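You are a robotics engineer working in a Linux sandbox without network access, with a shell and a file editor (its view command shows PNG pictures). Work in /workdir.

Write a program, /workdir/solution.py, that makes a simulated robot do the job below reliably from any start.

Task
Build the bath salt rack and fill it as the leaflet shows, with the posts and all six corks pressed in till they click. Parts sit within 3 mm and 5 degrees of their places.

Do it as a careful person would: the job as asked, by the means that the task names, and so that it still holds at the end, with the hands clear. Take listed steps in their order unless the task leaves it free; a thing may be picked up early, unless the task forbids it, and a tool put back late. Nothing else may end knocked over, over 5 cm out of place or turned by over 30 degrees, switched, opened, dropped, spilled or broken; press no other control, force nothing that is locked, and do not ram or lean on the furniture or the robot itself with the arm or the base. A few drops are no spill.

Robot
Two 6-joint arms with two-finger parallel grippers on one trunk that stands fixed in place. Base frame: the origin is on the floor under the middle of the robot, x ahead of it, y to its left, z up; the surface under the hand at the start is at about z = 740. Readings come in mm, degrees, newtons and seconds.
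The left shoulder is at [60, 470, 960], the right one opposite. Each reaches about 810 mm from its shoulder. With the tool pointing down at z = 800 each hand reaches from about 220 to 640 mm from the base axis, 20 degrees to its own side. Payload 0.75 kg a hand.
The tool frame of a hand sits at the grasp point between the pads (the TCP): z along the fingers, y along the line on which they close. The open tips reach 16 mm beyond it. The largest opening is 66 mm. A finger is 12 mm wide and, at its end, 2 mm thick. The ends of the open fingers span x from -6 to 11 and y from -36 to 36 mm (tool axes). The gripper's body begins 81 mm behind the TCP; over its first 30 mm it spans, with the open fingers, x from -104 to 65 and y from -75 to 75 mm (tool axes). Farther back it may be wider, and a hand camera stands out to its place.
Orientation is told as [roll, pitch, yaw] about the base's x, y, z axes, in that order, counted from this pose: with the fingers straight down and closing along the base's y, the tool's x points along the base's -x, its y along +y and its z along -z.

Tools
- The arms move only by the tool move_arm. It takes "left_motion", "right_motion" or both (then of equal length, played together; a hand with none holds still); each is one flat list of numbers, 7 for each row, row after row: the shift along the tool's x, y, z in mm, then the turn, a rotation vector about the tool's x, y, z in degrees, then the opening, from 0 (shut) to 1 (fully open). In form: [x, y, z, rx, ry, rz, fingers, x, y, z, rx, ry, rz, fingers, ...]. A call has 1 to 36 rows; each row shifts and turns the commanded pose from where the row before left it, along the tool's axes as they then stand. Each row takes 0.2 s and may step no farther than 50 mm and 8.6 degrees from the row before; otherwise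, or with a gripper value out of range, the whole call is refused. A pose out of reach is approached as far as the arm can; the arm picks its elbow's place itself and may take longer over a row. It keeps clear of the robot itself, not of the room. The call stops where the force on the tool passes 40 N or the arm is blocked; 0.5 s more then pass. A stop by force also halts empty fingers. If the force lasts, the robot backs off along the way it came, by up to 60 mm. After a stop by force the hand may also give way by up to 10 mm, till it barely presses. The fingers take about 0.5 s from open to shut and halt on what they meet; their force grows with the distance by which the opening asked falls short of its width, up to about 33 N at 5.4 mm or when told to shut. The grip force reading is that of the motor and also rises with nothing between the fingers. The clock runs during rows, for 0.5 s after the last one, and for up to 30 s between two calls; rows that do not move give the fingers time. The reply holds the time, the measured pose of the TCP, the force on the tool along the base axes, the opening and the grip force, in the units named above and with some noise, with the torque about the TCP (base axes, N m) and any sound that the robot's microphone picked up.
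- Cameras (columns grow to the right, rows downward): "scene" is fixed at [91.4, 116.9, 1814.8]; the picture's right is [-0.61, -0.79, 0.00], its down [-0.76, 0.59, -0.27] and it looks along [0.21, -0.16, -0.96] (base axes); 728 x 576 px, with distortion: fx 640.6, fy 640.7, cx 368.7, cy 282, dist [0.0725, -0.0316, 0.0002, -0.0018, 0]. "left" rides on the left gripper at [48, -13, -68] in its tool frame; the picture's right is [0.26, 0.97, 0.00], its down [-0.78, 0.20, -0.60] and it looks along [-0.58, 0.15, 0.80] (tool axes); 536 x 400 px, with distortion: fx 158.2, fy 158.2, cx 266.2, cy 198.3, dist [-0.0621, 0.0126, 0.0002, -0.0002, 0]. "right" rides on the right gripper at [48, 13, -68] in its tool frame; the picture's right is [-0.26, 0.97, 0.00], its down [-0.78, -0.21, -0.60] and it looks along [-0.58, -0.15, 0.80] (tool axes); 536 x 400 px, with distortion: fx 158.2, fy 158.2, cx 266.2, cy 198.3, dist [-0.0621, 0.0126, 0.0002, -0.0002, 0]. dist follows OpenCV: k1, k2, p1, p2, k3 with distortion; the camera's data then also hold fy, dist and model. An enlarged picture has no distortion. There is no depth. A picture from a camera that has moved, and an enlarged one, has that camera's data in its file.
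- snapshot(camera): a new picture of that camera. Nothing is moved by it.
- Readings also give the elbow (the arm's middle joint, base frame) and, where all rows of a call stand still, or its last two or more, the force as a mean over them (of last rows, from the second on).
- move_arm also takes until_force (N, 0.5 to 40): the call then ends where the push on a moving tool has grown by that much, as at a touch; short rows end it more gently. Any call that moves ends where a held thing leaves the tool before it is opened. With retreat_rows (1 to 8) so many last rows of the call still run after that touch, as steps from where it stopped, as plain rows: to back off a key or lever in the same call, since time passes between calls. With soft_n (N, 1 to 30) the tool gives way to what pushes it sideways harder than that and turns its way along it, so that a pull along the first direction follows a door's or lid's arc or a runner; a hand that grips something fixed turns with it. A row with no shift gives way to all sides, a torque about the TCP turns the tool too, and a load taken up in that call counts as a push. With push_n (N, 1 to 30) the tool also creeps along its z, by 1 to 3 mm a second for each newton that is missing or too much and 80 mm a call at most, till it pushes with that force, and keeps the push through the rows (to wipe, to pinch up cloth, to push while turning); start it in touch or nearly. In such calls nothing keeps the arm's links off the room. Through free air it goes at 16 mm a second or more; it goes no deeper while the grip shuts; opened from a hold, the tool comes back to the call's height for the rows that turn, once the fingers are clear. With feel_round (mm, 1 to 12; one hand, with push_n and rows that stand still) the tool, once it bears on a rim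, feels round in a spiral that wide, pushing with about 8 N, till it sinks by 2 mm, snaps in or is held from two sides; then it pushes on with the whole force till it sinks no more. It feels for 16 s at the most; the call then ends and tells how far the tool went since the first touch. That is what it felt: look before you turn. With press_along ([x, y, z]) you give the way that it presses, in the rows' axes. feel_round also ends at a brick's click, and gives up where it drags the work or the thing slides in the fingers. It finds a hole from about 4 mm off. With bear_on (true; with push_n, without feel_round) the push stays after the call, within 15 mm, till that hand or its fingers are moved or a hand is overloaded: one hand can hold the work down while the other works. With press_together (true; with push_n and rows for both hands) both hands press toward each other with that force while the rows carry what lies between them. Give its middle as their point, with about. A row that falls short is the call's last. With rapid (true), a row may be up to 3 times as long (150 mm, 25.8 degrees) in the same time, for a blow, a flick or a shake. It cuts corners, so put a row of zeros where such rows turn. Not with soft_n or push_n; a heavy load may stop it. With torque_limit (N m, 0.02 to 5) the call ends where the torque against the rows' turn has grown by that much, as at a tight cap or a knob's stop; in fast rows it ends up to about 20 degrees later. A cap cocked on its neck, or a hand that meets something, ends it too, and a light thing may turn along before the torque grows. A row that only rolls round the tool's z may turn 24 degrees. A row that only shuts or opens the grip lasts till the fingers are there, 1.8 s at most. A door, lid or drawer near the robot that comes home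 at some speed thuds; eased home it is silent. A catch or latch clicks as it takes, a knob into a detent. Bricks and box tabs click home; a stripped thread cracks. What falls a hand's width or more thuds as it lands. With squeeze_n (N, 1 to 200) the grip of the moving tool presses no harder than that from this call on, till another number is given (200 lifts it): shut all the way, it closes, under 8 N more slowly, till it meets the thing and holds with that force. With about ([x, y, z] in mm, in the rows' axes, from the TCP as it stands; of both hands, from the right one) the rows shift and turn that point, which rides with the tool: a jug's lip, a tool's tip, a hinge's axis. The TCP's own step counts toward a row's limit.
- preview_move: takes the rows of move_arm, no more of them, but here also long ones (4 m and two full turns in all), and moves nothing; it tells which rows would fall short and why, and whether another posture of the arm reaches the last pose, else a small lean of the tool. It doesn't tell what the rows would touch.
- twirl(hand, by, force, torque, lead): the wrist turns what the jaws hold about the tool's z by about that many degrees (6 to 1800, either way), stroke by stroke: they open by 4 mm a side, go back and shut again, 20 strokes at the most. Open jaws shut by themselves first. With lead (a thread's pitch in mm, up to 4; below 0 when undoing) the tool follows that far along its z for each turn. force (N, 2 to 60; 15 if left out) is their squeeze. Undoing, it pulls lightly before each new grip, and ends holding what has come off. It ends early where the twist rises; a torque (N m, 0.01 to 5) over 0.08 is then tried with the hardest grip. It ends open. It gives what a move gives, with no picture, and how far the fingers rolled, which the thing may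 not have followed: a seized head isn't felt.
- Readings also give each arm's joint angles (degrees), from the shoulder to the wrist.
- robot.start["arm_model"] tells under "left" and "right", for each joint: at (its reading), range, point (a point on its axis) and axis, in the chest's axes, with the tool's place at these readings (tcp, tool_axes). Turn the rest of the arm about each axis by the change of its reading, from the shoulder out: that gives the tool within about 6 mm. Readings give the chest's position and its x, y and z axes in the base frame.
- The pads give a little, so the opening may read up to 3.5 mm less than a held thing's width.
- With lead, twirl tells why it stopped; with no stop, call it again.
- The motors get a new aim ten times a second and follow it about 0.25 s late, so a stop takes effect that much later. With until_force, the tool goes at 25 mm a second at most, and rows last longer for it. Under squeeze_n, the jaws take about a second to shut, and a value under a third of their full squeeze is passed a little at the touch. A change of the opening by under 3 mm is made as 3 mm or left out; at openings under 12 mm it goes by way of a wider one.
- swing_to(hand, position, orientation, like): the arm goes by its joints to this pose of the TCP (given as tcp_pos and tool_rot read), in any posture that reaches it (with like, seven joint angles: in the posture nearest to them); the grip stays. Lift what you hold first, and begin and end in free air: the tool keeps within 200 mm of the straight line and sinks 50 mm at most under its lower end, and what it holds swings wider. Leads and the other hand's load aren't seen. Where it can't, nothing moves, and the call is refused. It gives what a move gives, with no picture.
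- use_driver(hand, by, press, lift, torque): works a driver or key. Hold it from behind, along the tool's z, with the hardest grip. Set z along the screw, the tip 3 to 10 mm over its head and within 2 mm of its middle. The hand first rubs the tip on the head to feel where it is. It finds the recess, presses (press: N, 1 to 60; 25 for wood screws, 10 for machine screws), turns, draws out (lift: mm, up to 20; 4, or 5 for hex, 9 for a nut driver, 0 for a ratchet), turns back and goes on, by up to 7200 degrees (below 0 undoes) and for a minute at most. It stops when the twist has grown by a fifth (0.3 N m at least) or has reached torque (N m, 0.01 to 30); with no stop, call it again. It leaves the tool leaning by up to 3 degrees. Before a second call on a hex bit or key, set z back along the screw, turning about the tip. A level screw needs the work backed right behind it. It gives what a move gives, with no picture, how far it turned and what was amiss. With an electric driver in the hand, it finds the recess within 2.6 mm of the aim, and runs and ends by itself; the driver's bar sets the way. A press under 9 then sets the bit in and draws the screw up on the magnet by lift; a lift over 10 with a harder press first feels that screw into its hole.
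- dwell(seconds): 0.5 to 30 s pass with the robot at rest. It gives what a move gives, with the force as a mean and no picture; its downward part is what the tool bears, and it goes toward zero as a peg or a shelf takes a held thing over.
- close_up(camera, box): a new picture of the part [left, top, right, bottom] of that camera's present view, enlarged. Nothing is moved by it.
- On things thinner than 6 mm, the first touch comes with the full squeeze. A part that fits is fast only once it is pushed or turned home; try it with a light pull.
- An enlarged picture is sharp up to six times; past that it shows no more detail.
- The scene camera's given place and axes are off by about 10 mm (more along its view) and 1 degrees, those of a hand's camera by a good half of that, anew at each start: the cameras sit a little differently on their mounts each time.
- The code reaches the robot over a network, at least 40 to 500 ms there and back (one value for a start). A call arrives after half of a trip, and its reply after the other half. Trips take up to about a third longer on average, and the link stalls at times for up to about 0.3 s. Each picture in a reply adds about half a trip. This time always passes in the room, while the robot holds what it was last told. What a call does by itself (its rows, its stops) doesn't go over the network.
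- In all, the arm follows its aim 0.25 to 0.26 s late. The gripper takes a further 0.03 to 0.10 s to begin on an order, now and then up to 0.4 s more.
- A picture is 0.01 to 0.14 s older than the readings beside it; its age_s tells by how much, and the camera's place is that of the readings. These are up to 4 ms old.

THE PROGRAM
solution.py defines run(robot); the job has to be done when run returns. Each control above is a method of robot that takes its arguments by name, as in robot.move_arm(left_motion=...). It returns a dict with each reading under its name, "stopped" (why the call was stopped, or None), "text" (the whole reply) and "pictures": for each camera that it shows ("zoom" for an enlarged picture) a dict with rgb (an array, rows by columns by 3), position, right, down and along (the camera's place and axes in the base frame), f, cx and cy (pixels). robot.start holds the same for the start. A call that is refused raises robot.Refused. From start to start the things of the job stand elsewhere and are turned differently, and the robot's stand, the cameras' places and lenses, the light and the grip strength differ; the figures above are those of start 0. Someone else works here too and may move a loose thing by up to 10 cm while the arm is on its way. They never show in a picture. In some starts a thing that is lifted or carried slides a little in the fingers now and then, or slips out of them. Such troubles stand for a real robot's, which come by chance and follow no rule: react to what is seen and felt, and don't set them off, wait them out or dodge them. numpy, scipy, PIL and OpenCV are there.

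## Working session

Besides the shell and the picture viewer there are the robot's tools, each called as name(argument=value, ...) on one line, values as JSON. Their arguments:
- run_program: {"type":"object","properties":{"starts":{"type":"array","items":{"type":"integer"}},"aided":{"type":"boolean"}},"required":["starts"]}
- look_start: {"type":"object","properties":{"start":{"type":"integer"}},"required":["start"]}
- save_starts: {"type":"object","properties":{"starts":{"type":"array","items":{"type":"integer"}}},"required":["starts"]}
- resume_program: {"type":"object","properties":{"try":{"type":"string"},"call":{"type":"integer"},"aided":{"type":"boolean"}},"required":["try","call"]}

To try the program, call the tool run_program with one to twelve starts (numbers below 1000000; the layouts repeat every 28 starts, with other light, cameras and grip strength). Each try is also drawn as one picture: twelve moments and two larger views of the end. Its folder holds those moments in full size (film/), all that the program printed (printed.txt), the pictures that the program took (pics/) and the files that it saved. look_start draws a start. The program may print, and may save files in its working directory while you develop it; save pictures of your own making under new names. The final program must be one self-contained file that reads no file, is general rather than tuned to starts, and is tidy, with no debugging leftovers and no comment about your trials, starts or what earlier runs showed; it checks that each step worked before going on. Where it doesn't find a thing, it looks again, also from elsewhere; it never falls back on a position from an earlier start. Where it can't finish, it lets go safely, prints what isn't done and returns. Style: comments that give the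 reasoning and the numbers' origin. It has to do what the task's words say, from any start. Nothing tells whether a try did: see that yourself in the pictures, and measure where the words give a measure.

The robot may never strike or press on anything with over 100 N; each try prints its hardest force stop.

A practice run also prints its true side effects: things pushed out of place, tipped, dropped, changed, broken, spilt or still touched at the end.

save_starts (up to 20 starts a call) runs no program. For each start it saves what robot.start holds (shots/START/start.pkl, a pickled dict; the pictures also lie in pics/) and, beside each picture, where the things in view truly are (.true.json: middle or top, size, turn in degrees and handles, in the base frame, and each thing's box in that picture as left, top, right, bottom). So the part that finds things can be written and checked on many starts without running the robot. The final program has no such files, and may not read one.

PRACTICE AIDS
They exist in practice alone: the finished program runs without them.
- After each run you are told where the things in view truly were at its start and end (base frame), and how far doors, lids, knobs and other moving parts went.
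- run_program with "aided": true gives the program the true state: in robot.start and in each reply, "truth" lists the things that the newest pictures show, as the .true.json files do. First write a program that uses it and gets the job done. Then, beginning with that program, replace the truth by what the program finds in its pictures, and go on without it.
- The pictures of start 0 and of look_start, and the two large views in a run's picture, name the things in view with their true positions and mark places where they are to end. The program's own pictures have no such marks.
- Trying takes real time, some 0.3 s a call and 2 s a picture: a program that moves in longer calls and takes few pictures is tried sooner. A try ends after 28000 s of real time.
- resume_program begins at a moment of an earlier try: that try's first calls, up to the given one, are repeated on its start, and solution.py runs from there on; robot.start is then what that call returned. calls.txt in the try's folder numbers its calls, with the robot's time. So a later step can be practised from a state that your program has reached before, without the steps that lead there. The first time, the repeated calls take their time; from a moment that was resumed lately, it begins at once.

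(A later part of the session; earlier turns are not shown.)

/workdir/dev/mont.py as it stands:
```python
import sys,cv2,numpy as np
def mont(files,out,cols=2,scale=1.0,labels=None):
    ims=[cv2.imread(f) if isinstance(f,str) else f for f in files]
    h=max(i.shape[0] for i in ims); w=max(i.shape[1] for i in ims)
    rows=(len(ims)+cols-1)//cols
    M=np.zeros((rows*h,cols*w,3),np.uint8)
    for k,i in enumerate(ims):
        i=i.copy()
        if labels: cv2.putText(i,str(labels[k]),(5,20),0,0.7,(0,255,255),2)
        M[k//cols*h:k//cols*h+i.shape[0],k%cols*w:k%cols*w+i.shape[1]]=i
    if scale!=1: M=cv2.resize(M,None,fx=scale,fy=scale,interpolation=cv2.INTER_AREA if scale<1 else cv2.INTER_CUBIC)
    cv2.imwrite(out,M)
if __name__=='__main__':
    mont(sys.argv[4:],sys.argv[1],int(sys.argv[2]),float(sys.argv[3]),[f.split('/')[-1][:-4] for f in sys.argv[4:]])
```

View /tmp/m.png

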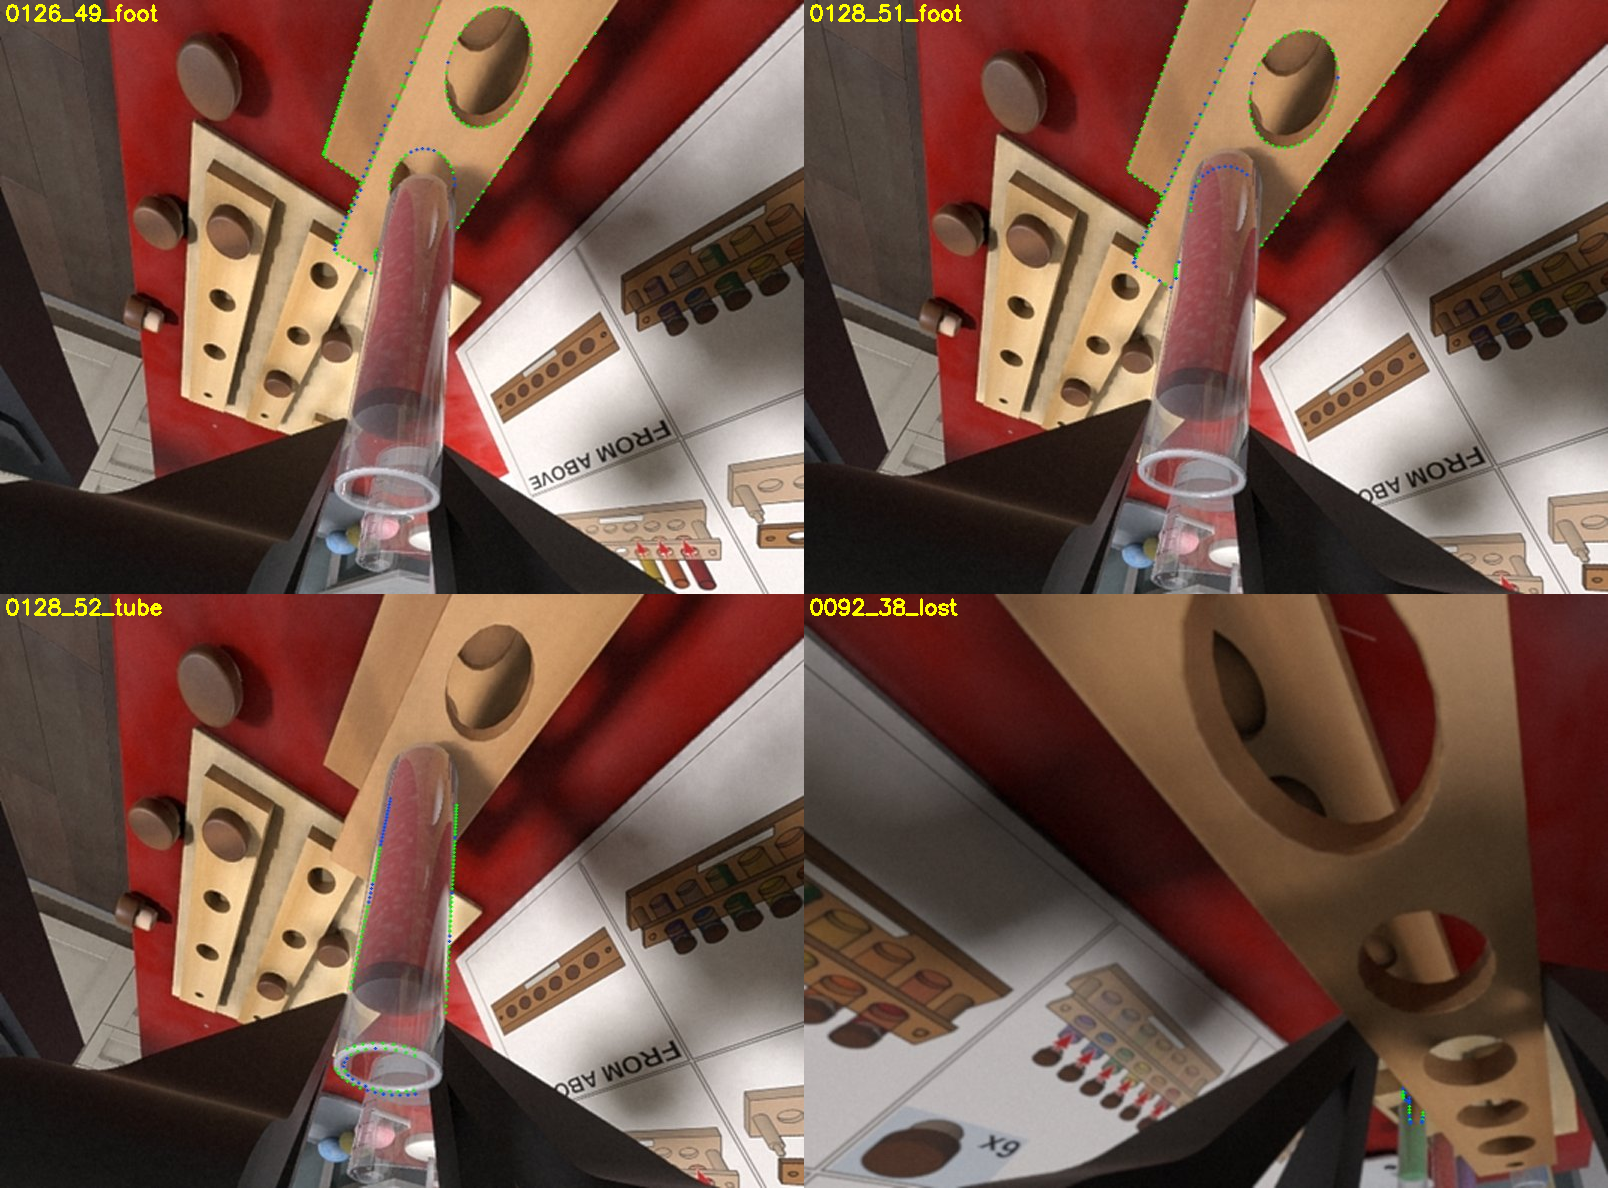

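```bash
cd /workdir && cat > dev/ent.py <<'EOF'
import sys,re,glob
for f in sorted(sum([glob.glob(f'runs/{a}*/log.txt') for a in sys.argv[1:]],[])):
    L=open(f).read().splitlines();name=None;out=[];cur=None;first=True
    for l in L:
        m=re.match(r'\[\d+\] plan (.*?) (left|right) ([\d.inf]+) ?([\d.]+)?',l)
        if m: name=m[1];lean=m[4]
        m=re.match(r'\[\d+\]   refine (.*?) ([\d.]+) \d+ \[(.*?)\]',l)
        if m: ref=m
        if '   at [' in l:
            v=[float(x) for x in ref[3].split()];out.append(f'(m{ref[2]} sw{(v[3]**2+v[4]**2)**.5:.1f})')
        m=re.match(r'\[(\d+)\]   enter (\d) (\S+) (\S+) (\S+)',l)
        if m:
            if float(m[5])<-2.5: out.append(f'IN@{m[2]} {m[3]} {m[4]} |')
            elif m[2]=='9': out.append(f'FAIL z{m[5]} |')
        if 'DONE' in l or 'TROUBLE' in l:
            if out: print(f[5:16],name,lean,*out)
            out=[]
EOF
python3 dev/ent.py 024
```

```text
024_start0/ post 20.0 (m0.85 sw0.5) (m0.91 sw0.4) (m0.77 sw0.6) (m0.75 sw0.6) FAIL z-1.68 |
024_start0/ post 20.0 (m0.75 sw7.3) (m0.8 sw0.9) IN@0 -1.63 -0.51 |
024_start0/ post 20.0 (m0.64 sw0.7) (m0.7 sw0.3) IN@1 1.85 -0.02 |
024_start0/ rail 20.0 (m0.84 sw0.3) IN@1 0.48 -0.53 |
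024_start0/ yellow tube 20.0 (m0.74 sw0.4) (m0.84 sw0.3) IN@0 -2.39 0.64 | IN@0 -1.15 0.99 |
024_start0/ orange tube 20.0 (m0.76 sw1.4) (m0.82 sw0.6) IN@0 -1.91 0.0 | IN@0 -0.77 -0.57 |
024_start0/ red tube 20.0 (m0.76 sw0.6) (m0.78 sw0.3) IN@0 -2.26 0.06 | IN@0 -2.21 1.29 |
024_start0/ purple tube 25.0 (m0.61 sw2.1) (m0.61 sw3.2) FAIL z5.46 |
024_start0/ purple tube 25.0 (m0.59 sw5.0) (m0.57 sw1.5) FAIL z7.59 |
024_start0/ purple tube 25.0 (m0.85 sw19.5) (m0.7 sw0.4) IN@1 -0.3 -1.32 | (m0.61 sw1.3) (m0.76 sw0.8) IN@0 -3.27 0.27 | IN@0 -0.75 0.34 |
024_start0/ blue tube 20.0 (m0.72 sw2.7) (m0.81 sw0.0) IN@0 -0.76 0.62 | IN@0 -1.28 0.9 |
024_start0/ green tube 20.0 (m0.71 sw0.4) (m0.78 sw0.1) IN@0 -0.95 0.5 | IN@0 -1.93 0.71 |
024_start0/ cork 15.0 (m0.71 sw0.4) (m0.65 sw0.1) IN@0 -2.4 0.22 |
024_start0/ cork 5.0 (m0.57 sw0.1) (m0.77 sw0.1) IN@0 -1.78 -0.85 |
024_start0/ cork 0.0 (m0.57 sw0.0) (m0.72 sw0.1) IN@0 -0.22 0.21 |
024_start0/ cork 5.0 (m0.45 sw0.3) (m0.47 sw0.0) IN@1 0.58 0.11 |
024_start0/ cork 20.0 (m0.77 sw0.1) (m0.75 sw0.1) FAIL z-0.52 |
024_start0/ cork 20.0 (m0.61 sw0.0) (m0.68 sw0.2) IN@0 -1.08 -1.29 |
024_start0/ cork 20.0 (m0.66 sw0.1) (m0.71 sw0.2) FAIL z-1.02 |
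024_start0/ cork 20.0 (m0.58 sw0.1) (m0.62 sw0.1) IN@0 -0.69 -2.35 |
024_start22 post 20.0 (m0.79 sw0.1) (m0.78 sw0.1) (m0.72 sw0.4) (m0.76 sw0.4) IN@0 -1.16 0.26 |
024_start22 post 20.0 (m0.6 sw0.8) (m0.67 sw0.5) IN@0 -1.53 -0.81 |
024_start22 rail 20.0 (m0.89 sw0.1) IN@0 -1.93 0.27 |
024_start22 yellow tube 20.0 (m0.85 sw1.4) (m0.83 sw0.2) IN@1 1.04 -0.29 | IN@0 -0.47 -0.55 |
024_start22 orange tube 20.0 (m0.78 sw1.0) (m0.83 sw0.3) IN@0 -2.32 0.13 | IN@0 -1.44 0.66 |
024_start22 red tube 20.0 (m0.78 sw0.9) (m0.8 sw1.9) FAIL z-1.51 |
024_start22 red tube 20.0 (m0.73 sw2.2) (m0.78 sw0.2) IN@4 0.35 -1.71 | IN@0 -0.85 -0.56 |
024_start22 purple tube 35.0 (m0.68 sw4.5) (m0.68 sw0.1) FAIL z-1.27 |
024_start22 purple tube 35.0 (m0.65 sw3.0) (m0.61 sw0.1) IN@0 -2.55 -2.87 | (m0.63 sw3.8) (m0.66 sw0.6) FAIL z-1.61 |
024_start22 purple tube 35.0 (m0.63 sw3.6) (m0.65 sw0.2) FAIL z-1.77 |
024_start22 purple tube 35.0 (m0.7 sw7.3) (m0.74 sw0.1) IN@0 -1.01 -0.74 | IN@0 -1.19 -0.42 |
024_start22 blue tube 30.0 (m0.65 sw0.5) (m0.62 sw0.2) IN@0 -0.84 -1.11 | IN@0 -2.1 -0.11 |
024_start22 green tube 20.0 (m0.7 sw0.5) (m0.74 sw0.2) IN@0 -0.44 1.61 | IN@0 -1.29 -0.25 |
024_start22 cork 55.0 (m0.74 sw0.6) (m0.71 sw0.0) IN@0 -1.76 1.52 |
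024_start22 cork 5.0 (m0.58 sw0.1) (m0.6 sw0.3) IN@0 -2.14 -0.47 |
024_start22 cork 5.0 (m0.62 sw0.3) (m0.61 sw0.1) IN@0 -1.99 -2.12 |
024_start22 cork 5.0 (m0.72 sw0.4) (m0.68 sw0.0) IN@0 -2.06 -0.13 |
024_start22 cork 20.0 (m0.64 sw0.2) (m0.61 sw0.0) IN@0 -1.71 -0.33 |
024_start22 cork 20.0 (m0.7 sw0.6) (m0.78 sw0.1) IN@0 -2.19 -0.49 |
024_start3/ post 25.0 (m0.64 sw1.1) (m0.7 sw3.4) IN@2 -3.32 0.73 |
024_start3/ post 20.0 (m0.71 sw1.1) (m0.73 sw0.2) IN@1 1.71 1.31 |
024_start3/ rail 20.0 (m0.85 sw0.1) IN@0 -0.35 -0.2 |
024_start3/ red tube 30.0 (m0.79 sw3.8) (m0.72 sw0.1) FAIL z-1.18 |
024_start3/ red tube 30.0 (m0.67 sw1.2) (m0.67 sw0.3) FAIL z-1.54 |
024_start3/ red tube 30.0 (m0.72 sw1.9) (m0.66 sw0.1) FAIL z-1.39 |
024_start3/ red tube 30.0 (m0.69 sw4.1) (m0.71 sw0.1) FAIL z-1.41 |
024_start3/ red tube 30.0 (m0.62 sw3.3) (m0.74 sw0.9) FAIL z-2.01 |
024_start3/ red tube 30.0 (m0.65 sw2.8) (m0.74 sw0.5) FAIL z-1.75 |
024_start5/ cork 30.0 (m0.89 sw1.2) (m0.78 sw0.7)
024_start5/ post 20.0 (m0.83 sw0.5) (m0.8 sw0.1) IN@0 -0.12 0.9 |
024_start5/ post 20.0 (m0.66 sw0.4) (m0.71 sw0.2) IN@2 -2.4 0.1 |
024_start5/ rail 20.0 (m0.88 sw0.4) IN@0 -1.32 0.83 |
024_start5/ yellow tube 25.0 (m0.77 sw0.5) (m0.88 sw0.3) IN@1 -1.43 0.31 | IN@0 -2.0 1.23 |
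024_start5/ orange tube 20.0 (m0.75 sw1.3) (m0.84 sw0.4) IN@0 -1.5 0.04 | IN@0 -0.89 0.99 |
024_start8/ post 30.0 (m0.9 sw0.9) (m0.91 sw0.2) (m0.76 sw0.3) (m0.83 sw0.1) IN@0 -2.13 0.93 |
024_start8/ post 20.0 (m0.67 sw0.7) (m0.58 sw0.1) IN@2 -0.63 0.84 |
024_start8/ rail 20.0 (m0.89 sw0.4) IN@0 -1.72 0.36 |
024_start8/ yellow tube 20.0 (m0.87 sw0.3) (m0.86 sw0.2) IN@0 -2.17 1.11 | IN@0 -0.78 0.54 |
024_start8/ orange tube 20.0 (m0.88 sw0.7) (m0.85 sw0.5) IN@0 -1.02 -0.15 | IN@0 -0.52 -0.46 |
024_start8/ red tube 20.0 (m0.77 sw0.6) (m0.75 sw0.1) IN@0 -1.59 0.58 | IN@0 -1.3 0.87 |
024_start8/ purple tube 45.0 (m0.77 sw1.6) (m0.76 sw0.3) IN@0 -1.56 0.05 | IN@0 -2.5 -0.34 |
024_start8/ blue tube 35.0 (m0.77 sw0.3) (m0.74 sw0.4) IN@0 -2.36 0.18 | IN@0 -1.92 0.04 |
024_start8/ green tube 30.0 (m0.76 sw2.5) (m0.8 sw0.3) IN@5 1.83 1.01 | IN@1 1.6 1.02 |
024_start8/ cork 20.0 (m0.77 sw0.5) (m0.86 sw0.1) IN@1 -0.45 0.6 |
024_start8/ cork 20.0 (m0.66 sw0.1) (m0.76 sw0.2) IN@0 -1.25 0.03 |
024_start8/ cork 15.0 (m0.62 sw0.1) (m0.64 sw0.1) IN@1 -1.4 0.29 |
024_start8/ cork 20.0 (m0.64 sw0.9) (m0.78 sw0.2) IN@0 -1.25 -0.83 |
024_start8/ cork 50.0 (m0.71 sw0.2) (m0.71 sw0.1) (m0.7 sw0.4) (m0.68 sw0.3) IN@1 -0.69 0.18 |
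```

```bash
cd /workdir && ./L 024_start0 254 330 | grep -v settle | cut -c1-160; ls runs/024_start0/v | grep -E "^0(26|27|28|29|31)" | tr '\n' ' '
```

```text
[255]   locate left tube board 0.83 402 [-0.1 -0.2  0.3  0.1 -0.1 -0. ] [1.4 1.3 1.1 0.3 0.3 0.3]
[255]   refine purple tube 0.81 147 [-0.2  0.1  0.1  0.5  0.2  0. ] [0.3 0.4 0.3 0.3 0.3 1. ]
[262]   locate left tube board 0.83 397 [ 0.1 -0.2  0.1  0.1  0.1  0. ] [0.7 0.7 0.6 0.2 0.2 0.2]
[262]   refine purple tube 0.75 152 [-0.4 -0.4 -0.   0.  -0.  -0. ] [0.3 0.4 0.2 0.3 0.3 1. ]
[262]   off by [-0.1 -0.3 -0.6]
[263]   width 22.6
[264]  travel left [ 328.6 -100.5  954.3] 0.0 (80, 40) 22 [-63.3  43.2  47.8  -3.8  66.7  14. ] 6.77
[267]   locate left foot 0.8 413 [-0.7 -0.2 -0.3 -0.2 -0.1 -0. ] [1.4 1.3 1.1 0.3 0.3 0.3]
[267]   refine purple tube 0.54 256 [-0.3 -0.2 -5.3 -0.2  1.2  0. ] [0.3 0.5 0.4 0.5 0.3 0.5]
[267]   refine purple tube 0.61 256 [ 0.7 -1.8 -6.2  1.   1.9  0. ] [0.4 0.6 0.4 0.6 0.3 0.5]
[267]   at [-2.2  5.4 86.4] [ 1.6 -2.  57.2] grip [ -1.1  -1.6 107. ]
[269]   locate left foot 0.92 204 [ 0.1  0.2 -0.2 -0.  -0.1 -0. ] [0.5 0.5 0.5 0.2 0.2 0.1]
[269]   refine purple tube 0.61 139 [ 0.1 -0.3 -2.7 -2.7 -1.8 -0.1] [0.3 0.6 0.4 0.7 0.4 0.5]
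[269]   at [ 3.6 -2.6 77.2] [-2.   2.3 57.2] grip [ -1.3  -1.7 109.8]
[275]   enter 0 3.85 -1.45 6.97 13.9
[276]   enter 1 5.43 -0.83 6.99 14.6
[277]   enter 2 -3.29 0.73 5.39 6.6
[278]   enter 3 1.76 1.54 6.15 16.9
[279]   enter 4 1.57 1.67 5.98 14.1
[280]   enter 5 4.15 1.61 6.17 17.1
[281]   enter 6 -5.15 2.34 4.7 6.4
[282]   enter 7 1.32 1.34 5.43 14.6
[283]   enter 8 1.03 1.51 5.4 13.0
[284]   enter 9 2.34 1.09 5.46 17.0
[285] TROUBLE the purple tube does not find its hole
[285] CHECKPOINT trouble
[286]  travel left [327.3 -98.5 963.2] 0.0 (0, 0) 2 [-63.7  43.4  45.4  -2.6  69.8  13.3] 0.46
[289]   locate left foot 0.87 393 [ 0.8 -1.2  0.1  0.1  0.2 -0.1] [2.6 2.1 0.5 0.2 0.1 1. ]
[289]   refine purple tube 0.59 250 [ 0.1  0.8 -0.8 -4.8  1.4 -0. ] [0.3 0.5 0.4 0.5 0.3 0.5]
[289]   at [-5.4 -4.1 81.7] [ 1.7  3.9 57.1] grip [ -0.4  -1.4 110.5]
[293]   locate left foot 0.84 189 [-0.2  0.5 -0.   0.  -0.1  0.1] [0.5 0.6 0.5 0.2 0.1 0.1]
[293]   refine purple tube 0.57 138 [ 0.3  0.2  3.4 -1.5 -0.2 -0.1] [0.3 0.5 0.4 0.5 0.3 0.5]
[293]   at [ 1.4 -3.8 88.8] [ 0.   1.6 57.3] grip [ -0.2  -1.6 107.1]
[300]   enter 0 2.21 -0.88 8.06 12.0
[301]   enter 1 -0.43 -0.48 8.16 5.7
[302]   enter 2 -1.05 0.15 7.68 3.5
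[303]   enter 3 0.59 -0.05 7.7 3.8
[304]   enter 4 0.69 -0.37 7.87 9.7
[305]   enter 5 1.92 -0.44 7.89 3.2
[306]   enter 6 -1.79 -0.08 7.2 11.6
[307]   enter 7 0.63 0.09 7.69 4.3
[308]   enter 8 2.2 0.35 7.53 10.5
[309]   enter 9 1.88 0.39 7.59 6.1
[310] TROUBLE the purple tube does not find its hole
[310] CHECKPOINT trouble
[311] TROUBLE the purple tube is held so that it does not reach its place
[311] CHECKPOINT trouble
[312]  travel left [452.2 372.  908.6] 0.0 (0, 130) 20 [-22.8  12.5 105.8  22.7  61.3 -78.1] 4.58
[315]   locate left tube board 0.86 536 [ 0.2  0.2 -0.1  0.  -0.   0. ] [1.3 1.3 1.1 0.3 0.3 0.3]
[315]   refine purple tube 0.22 251 [-0.4 -0.6 -5.7  0.3 -3.1 -0.2] [0.3 0.5 0.4 0.5 0.3 0.5]
[315]   refine purple tube 0.26 261 [ 2.5  2.2 -9.7 -1.6 -1.4  0. ] [0.4 0.6 0.5 0.5 0.3 0.5]
[315] TROUBLE the purple tube is not seen in the fingers
[315] CHECKPOINT trouble
[316] TROUBLE the purple tube is held so that it does not reach its place
[316] CHECKPOINT trouble
[317]  travel left [452.3 372.1 908.6] 0.0 (0, 0) 2 [-22.8  12.6 105.7  22.7  61.5 -78. ] 0.97
[320]   locate left tube board 0.84 522 [-0.2  0.  -0.1 -0.   0.   0. ] [0.4 0.6 0.4 0.2 0.1 0.1]
[320]   refine purple tube 0.17 254 [-0.3 -0.4 -5.5  0.3 -0.3 -0. ] [0.4 0.6 0.5 0.6 0.4 0.5]
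[320]   refine purple tube 0.85 208 [ -0.8  -1.7  -8.8  12.3 -15.1  -1.4] [0.1 0.3 0.3 0.3 0.2 0.5]
[320]   at [26.4 17.7 38.4] [-14.1 -12.2  54.2] grip [  2.7   1.9 114.8]
[324]   locate left tube board 0.93 181 [ 0.4 -0.1  0.5  0.   0.1  0. ] [0.8 0.9 0.8 0.2 0.2 0.2]
[324]   refine purple tube 0.7 134 [-0.1 -0.1 -0.2  0.4 -0.  -0. ] [0.1 0.2 0.3 0.2 0.1 0.5]
[324]   at [-1.   1.3 33.8] [ 0.3 -0.9 57.3] grip [  2.8   2.  115. ]
[330]   enter 0 0.76 -1.03 -2.29 3.0
0262_91_tubeboard.jpg 0262_92_tube.jpg 0267_93_foot.jpg 0267_94_tube.jpg 0267_95_tube.jpg 0269_96_foot.jpg 0269_97_tube.jpg 0289_98_foot.jpg 0289_99_tube.jpg 0293_00_foot.jpg 0293_01_tube.jpg 0315_02_tubeboard.jpg 0315_03_tube.jpg 0315_04_tube.jpg 
```

```bash
cd /workdir && D=runs/024_start0/v; python3 dev/mont.py /tmp/m.png 2 1 $D/0262_92_tube.jpg $D/0267_95_tube.jpg $D/0293_01_tube.jpg $D/0315_04_tube.jpg
```

```text
(no output)
```

View /tmp/m.png

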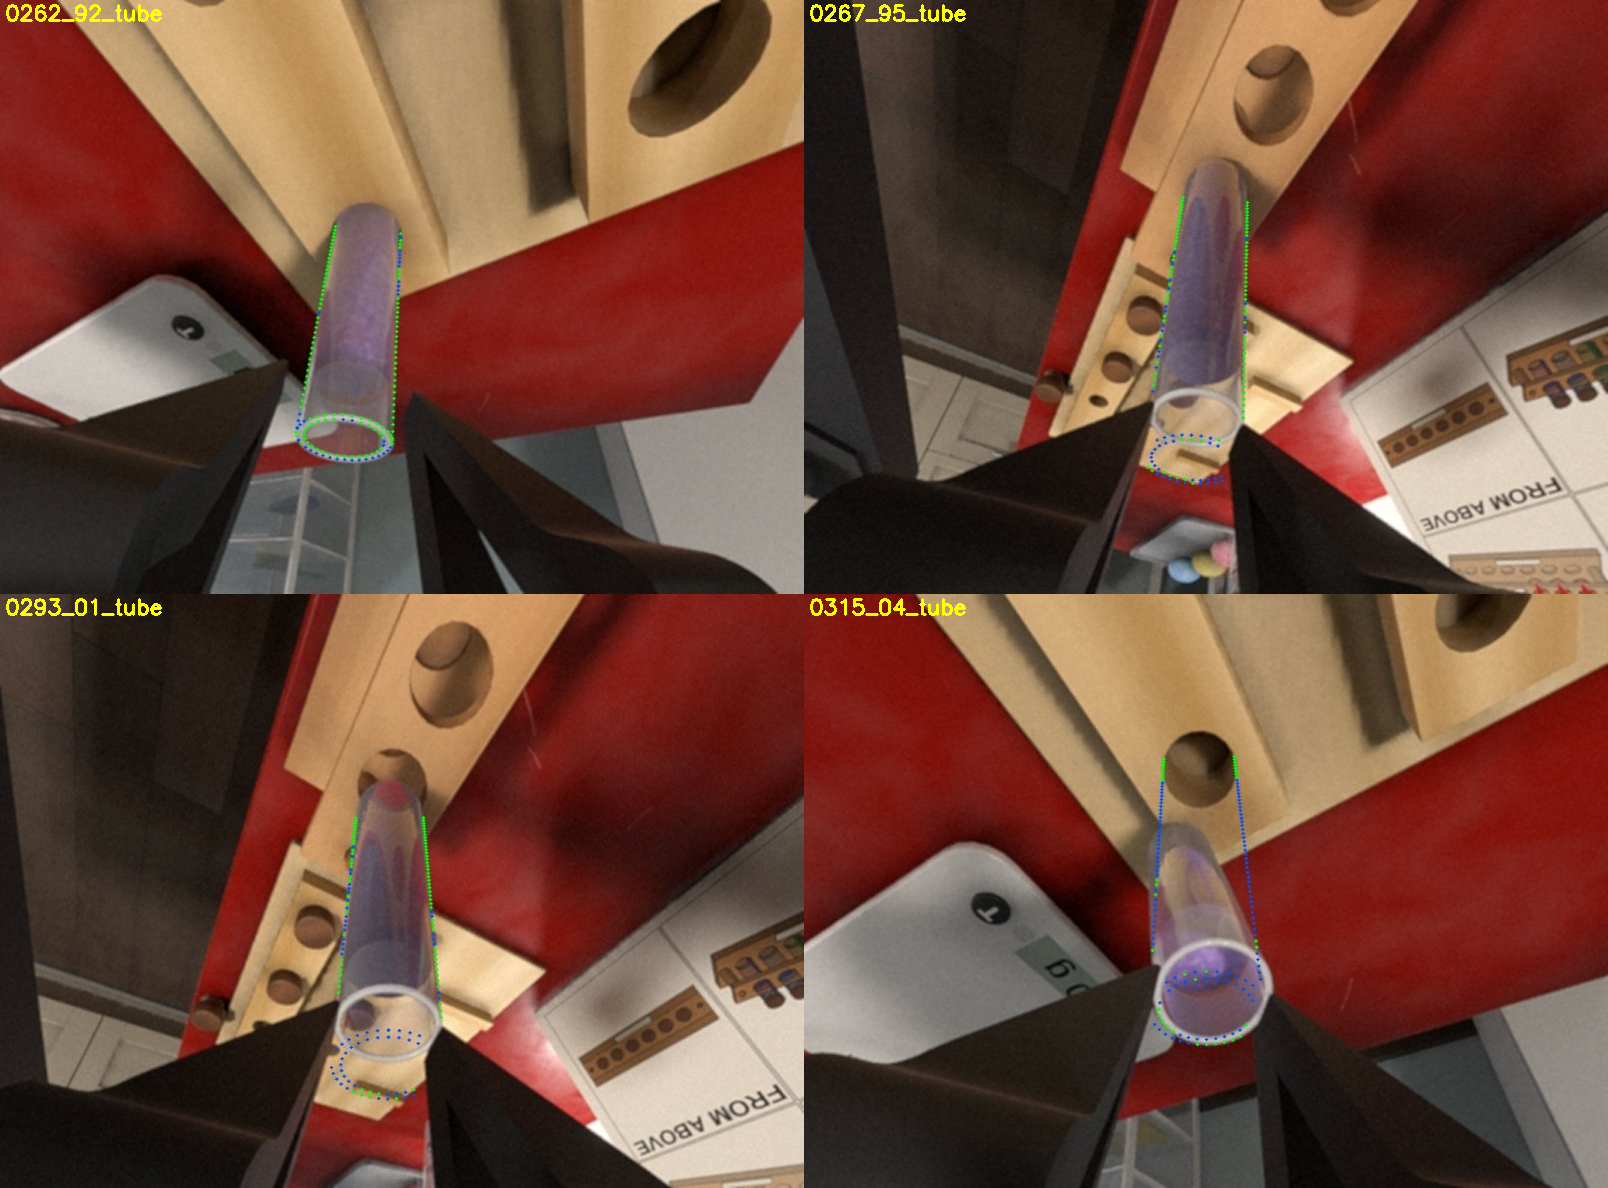

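```bash
cd /workdir && ls runs/024_start3/pics | sed -n '60,70p'; ls runs/024_start3/pics | wc -l; sed -n 120,130p runs/024_start3/calls.txt | cut -c1-150; cat dev/fit0.py | head -30
```

```text
104_zoom.png
107_zoom.json
107_zoom.png
110_zoom.json
110_zoom.png
115_zoom.json
115_zoom.png
116_right.json
116_right.png
121_left.json
121_left.png
126
120 265.4 s move_arm
121 265.7 s close_up
122 267.6 s move_arm
123 270.8 s move_arm
124 277.9 s move_arm
125 278.2 s close_up
126 278.7 s snapshot
127 280.8 s move_arm
128 281.1 s close_up
129 283.0 s move_arm
130 286.1 s move_arm
import glob
for f in ['10_geom','20_shapes','30_vision','35_search','40_kin']: exec(open(f'/workdir/src/{f}.py').read())
import json,pickle,sys,time
sys.path.insert(0,'/workdir/dev')
from mont import mont
np.set_printoptions(suppress=True,linewidth=200,precision=2)
def load(f):
    p=json.load(open(f[:-4]+'.json'));p={k:(np.array(v) if isinstance(v,list) else v) for k,v in p.items()};p['rgb']=cv2.imread(f)[...,::-1].copy();return p
def draw(pic,things,others=(),s=2):
    im=cv2.resize(pic.rgb[...,::-1].astype(np.uint8),None,fx=s,fy=s,interpolation=cv2.INTER_CUBIC)
    e=Edges(pic,things,others)
    if e.count:
        o,st=e.nearest(1.5)
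        for p,a,b in zip(e.pixels,o,st):
            cv2.circle(im,tuple(int(v) for v in ((p+.5)*s-.5)*4),4,(0,255,0) if b>.25 and abs(a)<1 else (255,80,0),-1,cv2.LINE_AA,2)
    return im
def true_things(tr):
    W=[]
    for t in tr:
        c=np.array(t['centre'],float);R=turn((t['yaw']+90)*Z)
        k={'salt rack foot':'foot','rack rail':'rail','salt tube':'tube','rack post':'post','tube cork':'cork'}.get(t['name'])
        if k and not t['tilt']: W.append(Thing(k,pose([c[0],c[1],t['foot_top_z'][0]],R)))
    r=[w for w in W if w.kind=='rail'];u=[w for w in W if w.kind=='tube']
    if r: W.append(Thing('cork board',r[0].T@pose(-np.array(RAIL_ON_BOARD))))
    if len(u)==6: W.append(Thing('tube board',pose(np.r_[np.mean([w.T[:2,3] for w in u],0),740],u[0].T[:3,:3])))
    return W
```

```bash
cd /workdir && python3 - <<'EOF'
import cv2,glob,sys,numpy as np
sys.path.insert(0,'dev');from mont import mont
ims=[];lab=[]
for s,calls in ((3,(126,149,169,206)),(22,(161,187,210,265)),(8,(160,195,245,305)),(5,(158,185))):
    fs=sorted(glob.glob(f'runs/024_start{s}/v/*_tube.jpg'))
    for c in calls:
        f=min(fs,key=lambda f:abs(int(f.split('/')[-1][:4])-c-1));im=cv2.imread(f)
        g=(im[...,1]>200)&(im[...,2]<80)&(im[...,0]<80)|(im[...,0]>200)&(im[...,2]<60)
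        ys,xs=np.nonzero(g);y=ys.min();x=int(xs[ys<y+40].mean())
        y0=max(0,y-80);x0=max(0,x-75)
        ims.append(cv2.resize(im[y0:y0+130,x0:x0+150],None,fx=2.6,fy=2.6,interpolation=cv2.INTER_CUBIC));lab.append(f'{s} '+f.split('/')[-1][:4])
mont(ims[:12],'/tmp/m.png',4,1,lab)
EOF
```

```text
(no output)
```

View /tmp/m.png

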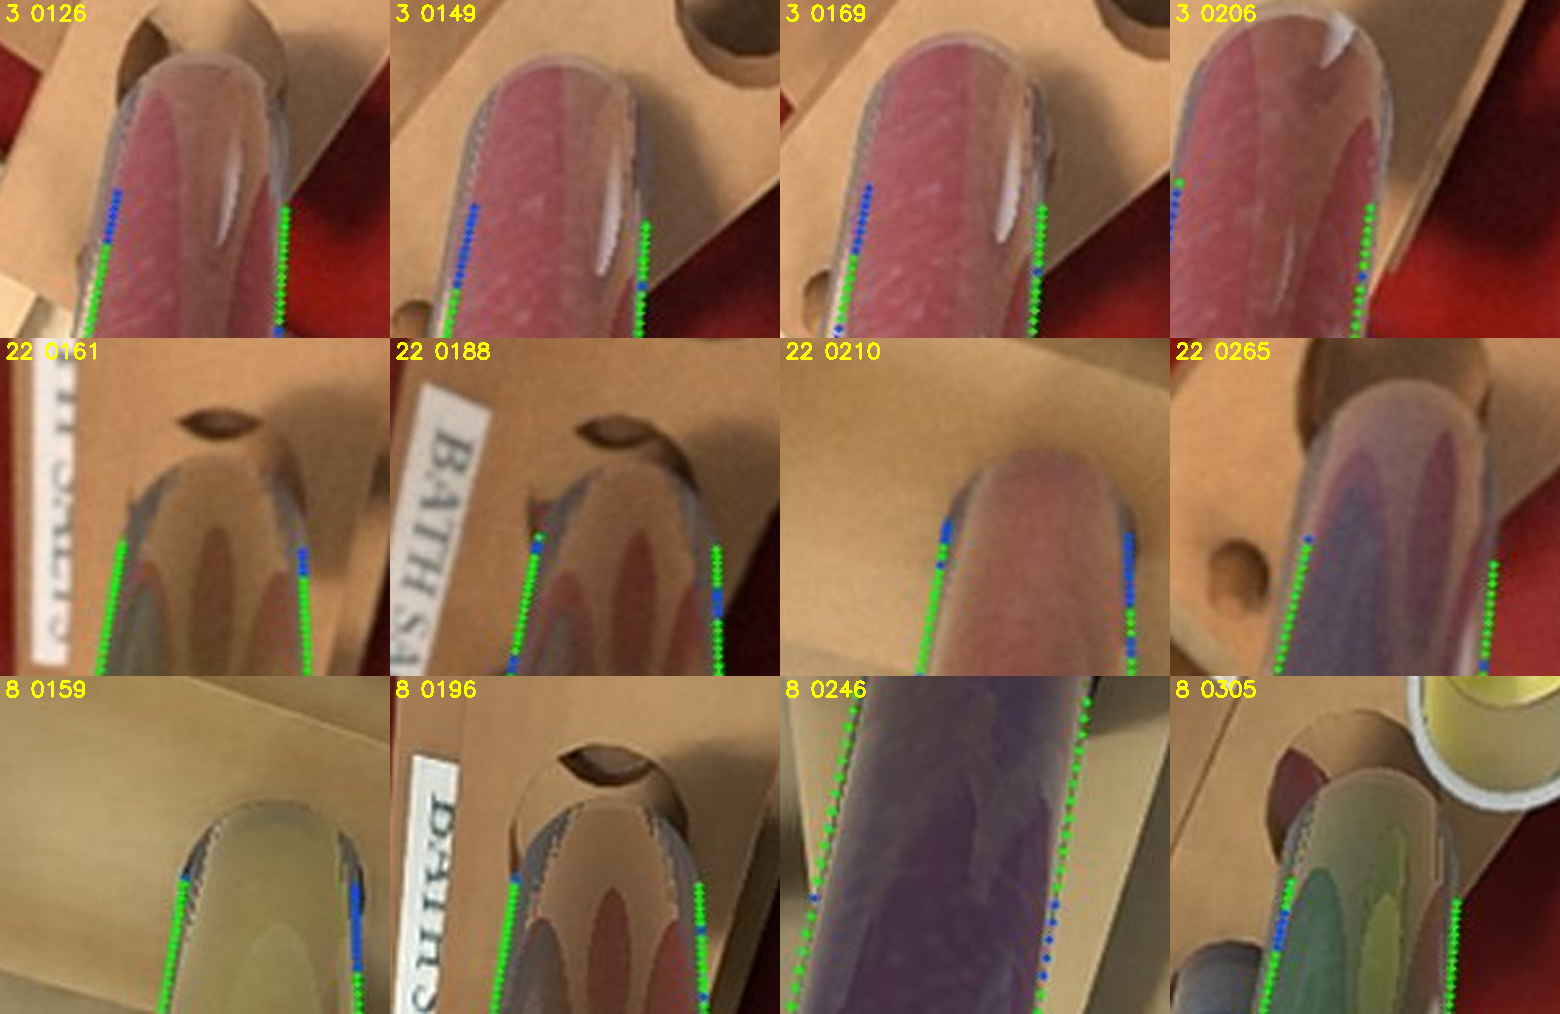

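```bash
cd /workdir && ./L 024_start13 36 56 | cut -c1-220; echo; ./L 024_start5 200 222 | grep -v settle; ls runs/024_start13/v runs/024_start5/v | grep -E "^00(3[6-9]|4)|^021" | tr '\n' ' '
```

```text
[36]   locate right cork board 0.95 337 [ 1.8  4.4  0.5  0.3 -0.2  0. ] [1.1 1.1 1.  0.3 0.3 0.2]
[36] EXAMINED 1.86 [ 373.7 -179.8  751.1] 178.48 127.25
[36] FOOT [386.3 -50.7] 18.75 [284.1 -48. ] 702.43 647.89 [ 55.5 157.7 180.3 120.  243.3  -1. ] [ 57.4 159.7 192.2 133.8 244.5  39. ] 1
[36]  travel right [ 340.9 -569.1  967.8] 0.0 (0, 0) 18 [-21.1 -11.1 121.6   5.2  63.9 -20.7] None
[38]   locate right cork board 0.83 1125 [-1.1 -2.8 -2.  -0.2  0.2  0. ] [1.7 1.4 1.3 0.3 0.3 0.2]
[38] plan cork right 9.05 140.0 39.45 16.58 [  53.4   31.   129.2 -117.    24.9  -24.2]
[38]  travel right [ 364.  -182.9  801.2] 0.0 (0, 0) 21 [  53.3   22.2  130.3 -101.2   22.   -41.6] None
[40]   locate right cork board 0.71 278 [-5.3  4.7 -1.4  0.4  0.6  0.2] [1.8 1.4 1.2 0.3 0.4 0.3]
[40]   refine cork 0.67 70 [-0.   0.5  0.   0.4  1.3  0.1] [0.2 0.2 0.6 1.5 1.3 3.7]
[41]     settle [-1.2  2.2 -1.7] [0.3 0.1 0.3] [ 0.4 -0.  -0.  -0.5  0.   0.8]
[42]     settle [-0.8 -0.6 -1.3] [-0.2  0.1 -0.1] [ 0.4  0.   0.  -0.4  0.1  0.8]
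[43]     settle [-1.  -0.8 -6.8] [-0.1  0.8 -0.3] [ 0.4  0.4 -0.1 -0.6 -0.1  1.2]
[44]     settle [-1.2 -1.1 -6.8] [-0.3  0.9  0. ] [ 0.3  0.9 -0.3 -0.8 -0.4  1.4]
[45]       ROBOT: stopped in row 5 (right hand): the force on the tool passed its limit at 40 N (the readings are from after the stop); the commanded pose is now the measured one
[45] TROUBLE the right arm stopped: stopped in row 5 (right hand): the force on the tool passed its limit at 40 N (the readings are from after the stop); the commanded pose is now the measured one
[45] CHECKPOINT trouble
[47] FOOT [384.7 -51.3] 18.9 [282.4 -48.1] 702.2 647.45 [ 54.9 157.  179.3 119.  242.7  -1.1] [ 56.9 159.1 191.7 133.3 244.   39. ] 1
[47]  travel right [ 339.4 -568.7  967.8] 0.0 (0, 0) 21 [-21.3 -11.2 122.2   4.7  63.7 -20.7] None
[49]   locate right cork board 0.83 1115 [ 0.  -0.8 -0.5  0.1 -0.1  0. ] [1.3 1.2 1.2 0.3 0.3 0.2]
[49] plan cork right 9.36 140.0 38.32 17.74 [  53.2   30.4  129.3 -117.3   22.8  -23.9]
[49]  travel right [ 363.  -181.6  801.5] 0.0 (0, 0) 21 [ 53.1  21.6 130.3 -99.8  20.  -42.8] None
[51]   locate right cork board 0.72 267 [-2.1  3.2 -1.   0.2  0.  -0.1] [1.2 1.2 1.1 0.3 0.3 0.2]
[51]   refine cork 0.75 70 [ 0.  -0.3  0.2 -1.   0.5  0.1] [0.2 0.2 0.6 1.3 1.1 3.7]
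[52]     settle [ 1.1 -1.6  0.5] [-0.2 -0.2 -0.1] [ 0.1  0.2 -0.1 -0.6  0.1  0.8]
[53]       ROBOT: stopped in row 5 (right hand): the force on the tool passed its limit at 43 N (the readings are from after the stop); the commanded pose is now the measured one
[53] TROUBLE the right arm stopped: stopped in row 5 (right hand): the force on the tool passed its limit at 43 N (the readings are from after the stop); the commanded pose is now the measured one
[53] CHECKPOINT trouble
[55] FOOT [384.3 -51.4] 18.99 [281.6 -48.1] 702.05 647.2 [ 54.7 156.8 179.  118.7 242.5  -0.9] [ 56.7 159.  191.5 133.1 243.8  39. ] 1
[55]  travel right [ 339.2 -568.5  967.8] 0.0 (0, 0) 21 [-21.4 -11.2 122.2   4.6  63.5 -20.7] None

[200]   locate left foot 0.75 539 [ 0.2  0.9 -0.   0.1 -0.   0. ] [1.7 1.6 0.6 0.2 0.1 0.6]
[200]   refine orange tube 0.82 106 [-0.1 -0.2  0.3  0.   0.1  0. ] [0.4 0.5 0.4 0.3 0.2 0. ]
[200] PROUD orange tube 0.35 False [ 0.1 -0.  57.3]
[200] DONE orange tube
[200] CHECKPOINT red tube
[200] plan red tube left 0.0 20.0 20.0 -2.41 [-39.7  32.4  85.3  21.   48.1 -47.7]
[200]  travel left [498.6 156.2 916.4] 0.0 (0, 0) 11 [-39.7  27.8  80.8  19.   56.9 -44.7] None
[202]   locate left tube board 0.89 808 [ 0.  -1.4  0.6 -0.1 -0.1  0.1] [1.3 1.4 1.1 0.3 0.3 0.3]
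[202]   refine red tube 0.81 141 [ 0.4 -0.3  0.1 -0.4 -0.3 -0. ] [0.4 0.1 0.3 0.2 0.4 1. ]
[206]   locate left tube board 0.83 731 [ 0.   0.1  0.1 -0.  -0.1  0. ] [0.6 0.6 0.6 0.2 0.2 0.1]
[206]   refine red tube 0.84 151 [-0.3 -0.   0.1  0.  -0.1  0. ] [0.4 0.1 0.2 0.1 0.3 1. ]
[206]   off by [-0.3  0.4  0. ]
[207]   width 23.0
[208]  travel left [376.5 -19.2 954.3] 0.0 (80, 40) 16 [-53.6  34.4  62.   -6.8  68.3  34. ] 3.47
[211]   locate left foot 0.46 565 None None
[211] TROUBLE the foot is not where it was
[211] CHECKPOINT trouble
[212]  travel left [ 387.  500. 1040.] 0.0 (0, 0) 18 [  7.9 -17.5 114.4   1.5  64.7   8.8] 0.71
[213]  travel right [ 336.5  -72.5 1104.9] 0.0 (0, 0) 20 [ 61.   19.6  56.8 -17.   94.6  58.5] None
[215] spot foot 0.7 [ 380. -108.] 2.0
[215]   locate right foot 0.7 469 [-3.7 -1.9 -0.5 -0.   0.1 -2.5] [7.5 7.6 1.1 0.3 0.3 2.9]
[215]  travel right [ 336.6 -124.4 1006.9] 0.0 (0, 0) 8 [ 55.2  11.   87.3 -12.2  74.7  56.9] None
[217]   locate right foot 0.76 931 [-3.1  0.8 -1.  -0.2 -0.9 -0. ] [1.4 1.4 0.9 0.2 0.2 0.2]
[217]  travel right [ 260. -500. 1040.] 0.0 (0, 0) 19 [-10.6 -30.6 122.8  -3.8  85.3 -10.5] None
[218]  travel left [372.9 -21.  954.3] 0.0 (0, 0) 18 [-54.1  34.2  62.4  -6.7  68.1  33.4] 1.01
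[221]   locate left foot 0.47 492 None None
[221] TROUBLE the foot is not where it was
[221] CHECKPOINT trouble
[222]  travel left [ 386.8  500.  1040. ] 0.0 (0, 0) 18 [  7.8 -17.5 114.4   1.6  64.8   9.1] 0.87
0036_15_corkboard.jpg 0036_16_examined.jpg 0038_17_corkboard.jpg 0040_18_corkboard.jpg 0040_19_cork.jpg 0049_20_corkboard.jpg 0036_15_corkboard.jpg 0036_16_cork.jpg 0039_17_corkboard.jpg 0039_18_cork.jpg 0044_19_corkboard.jpg 0044_20_cork.jpg 0046_21_lost.jpg 0047_22_corkboard.jpg 0047_23_cork.jpg 0211_82_lost.jpg 0215_83_foot.jpg 0217_84_foot.jpg 
```

```bash
cd /workdir && python3 dev/mont.py /tmp/m.png 2 1 runs/024_start13/v/0036_16_examined.jpg runs/024_start13/v/0040_18_corkboard.jpg runs/024_start5/v/0211_82_lost.jpg runs/024_start5/v/0046_21_lost.jpg
```

```text
(no output)
```

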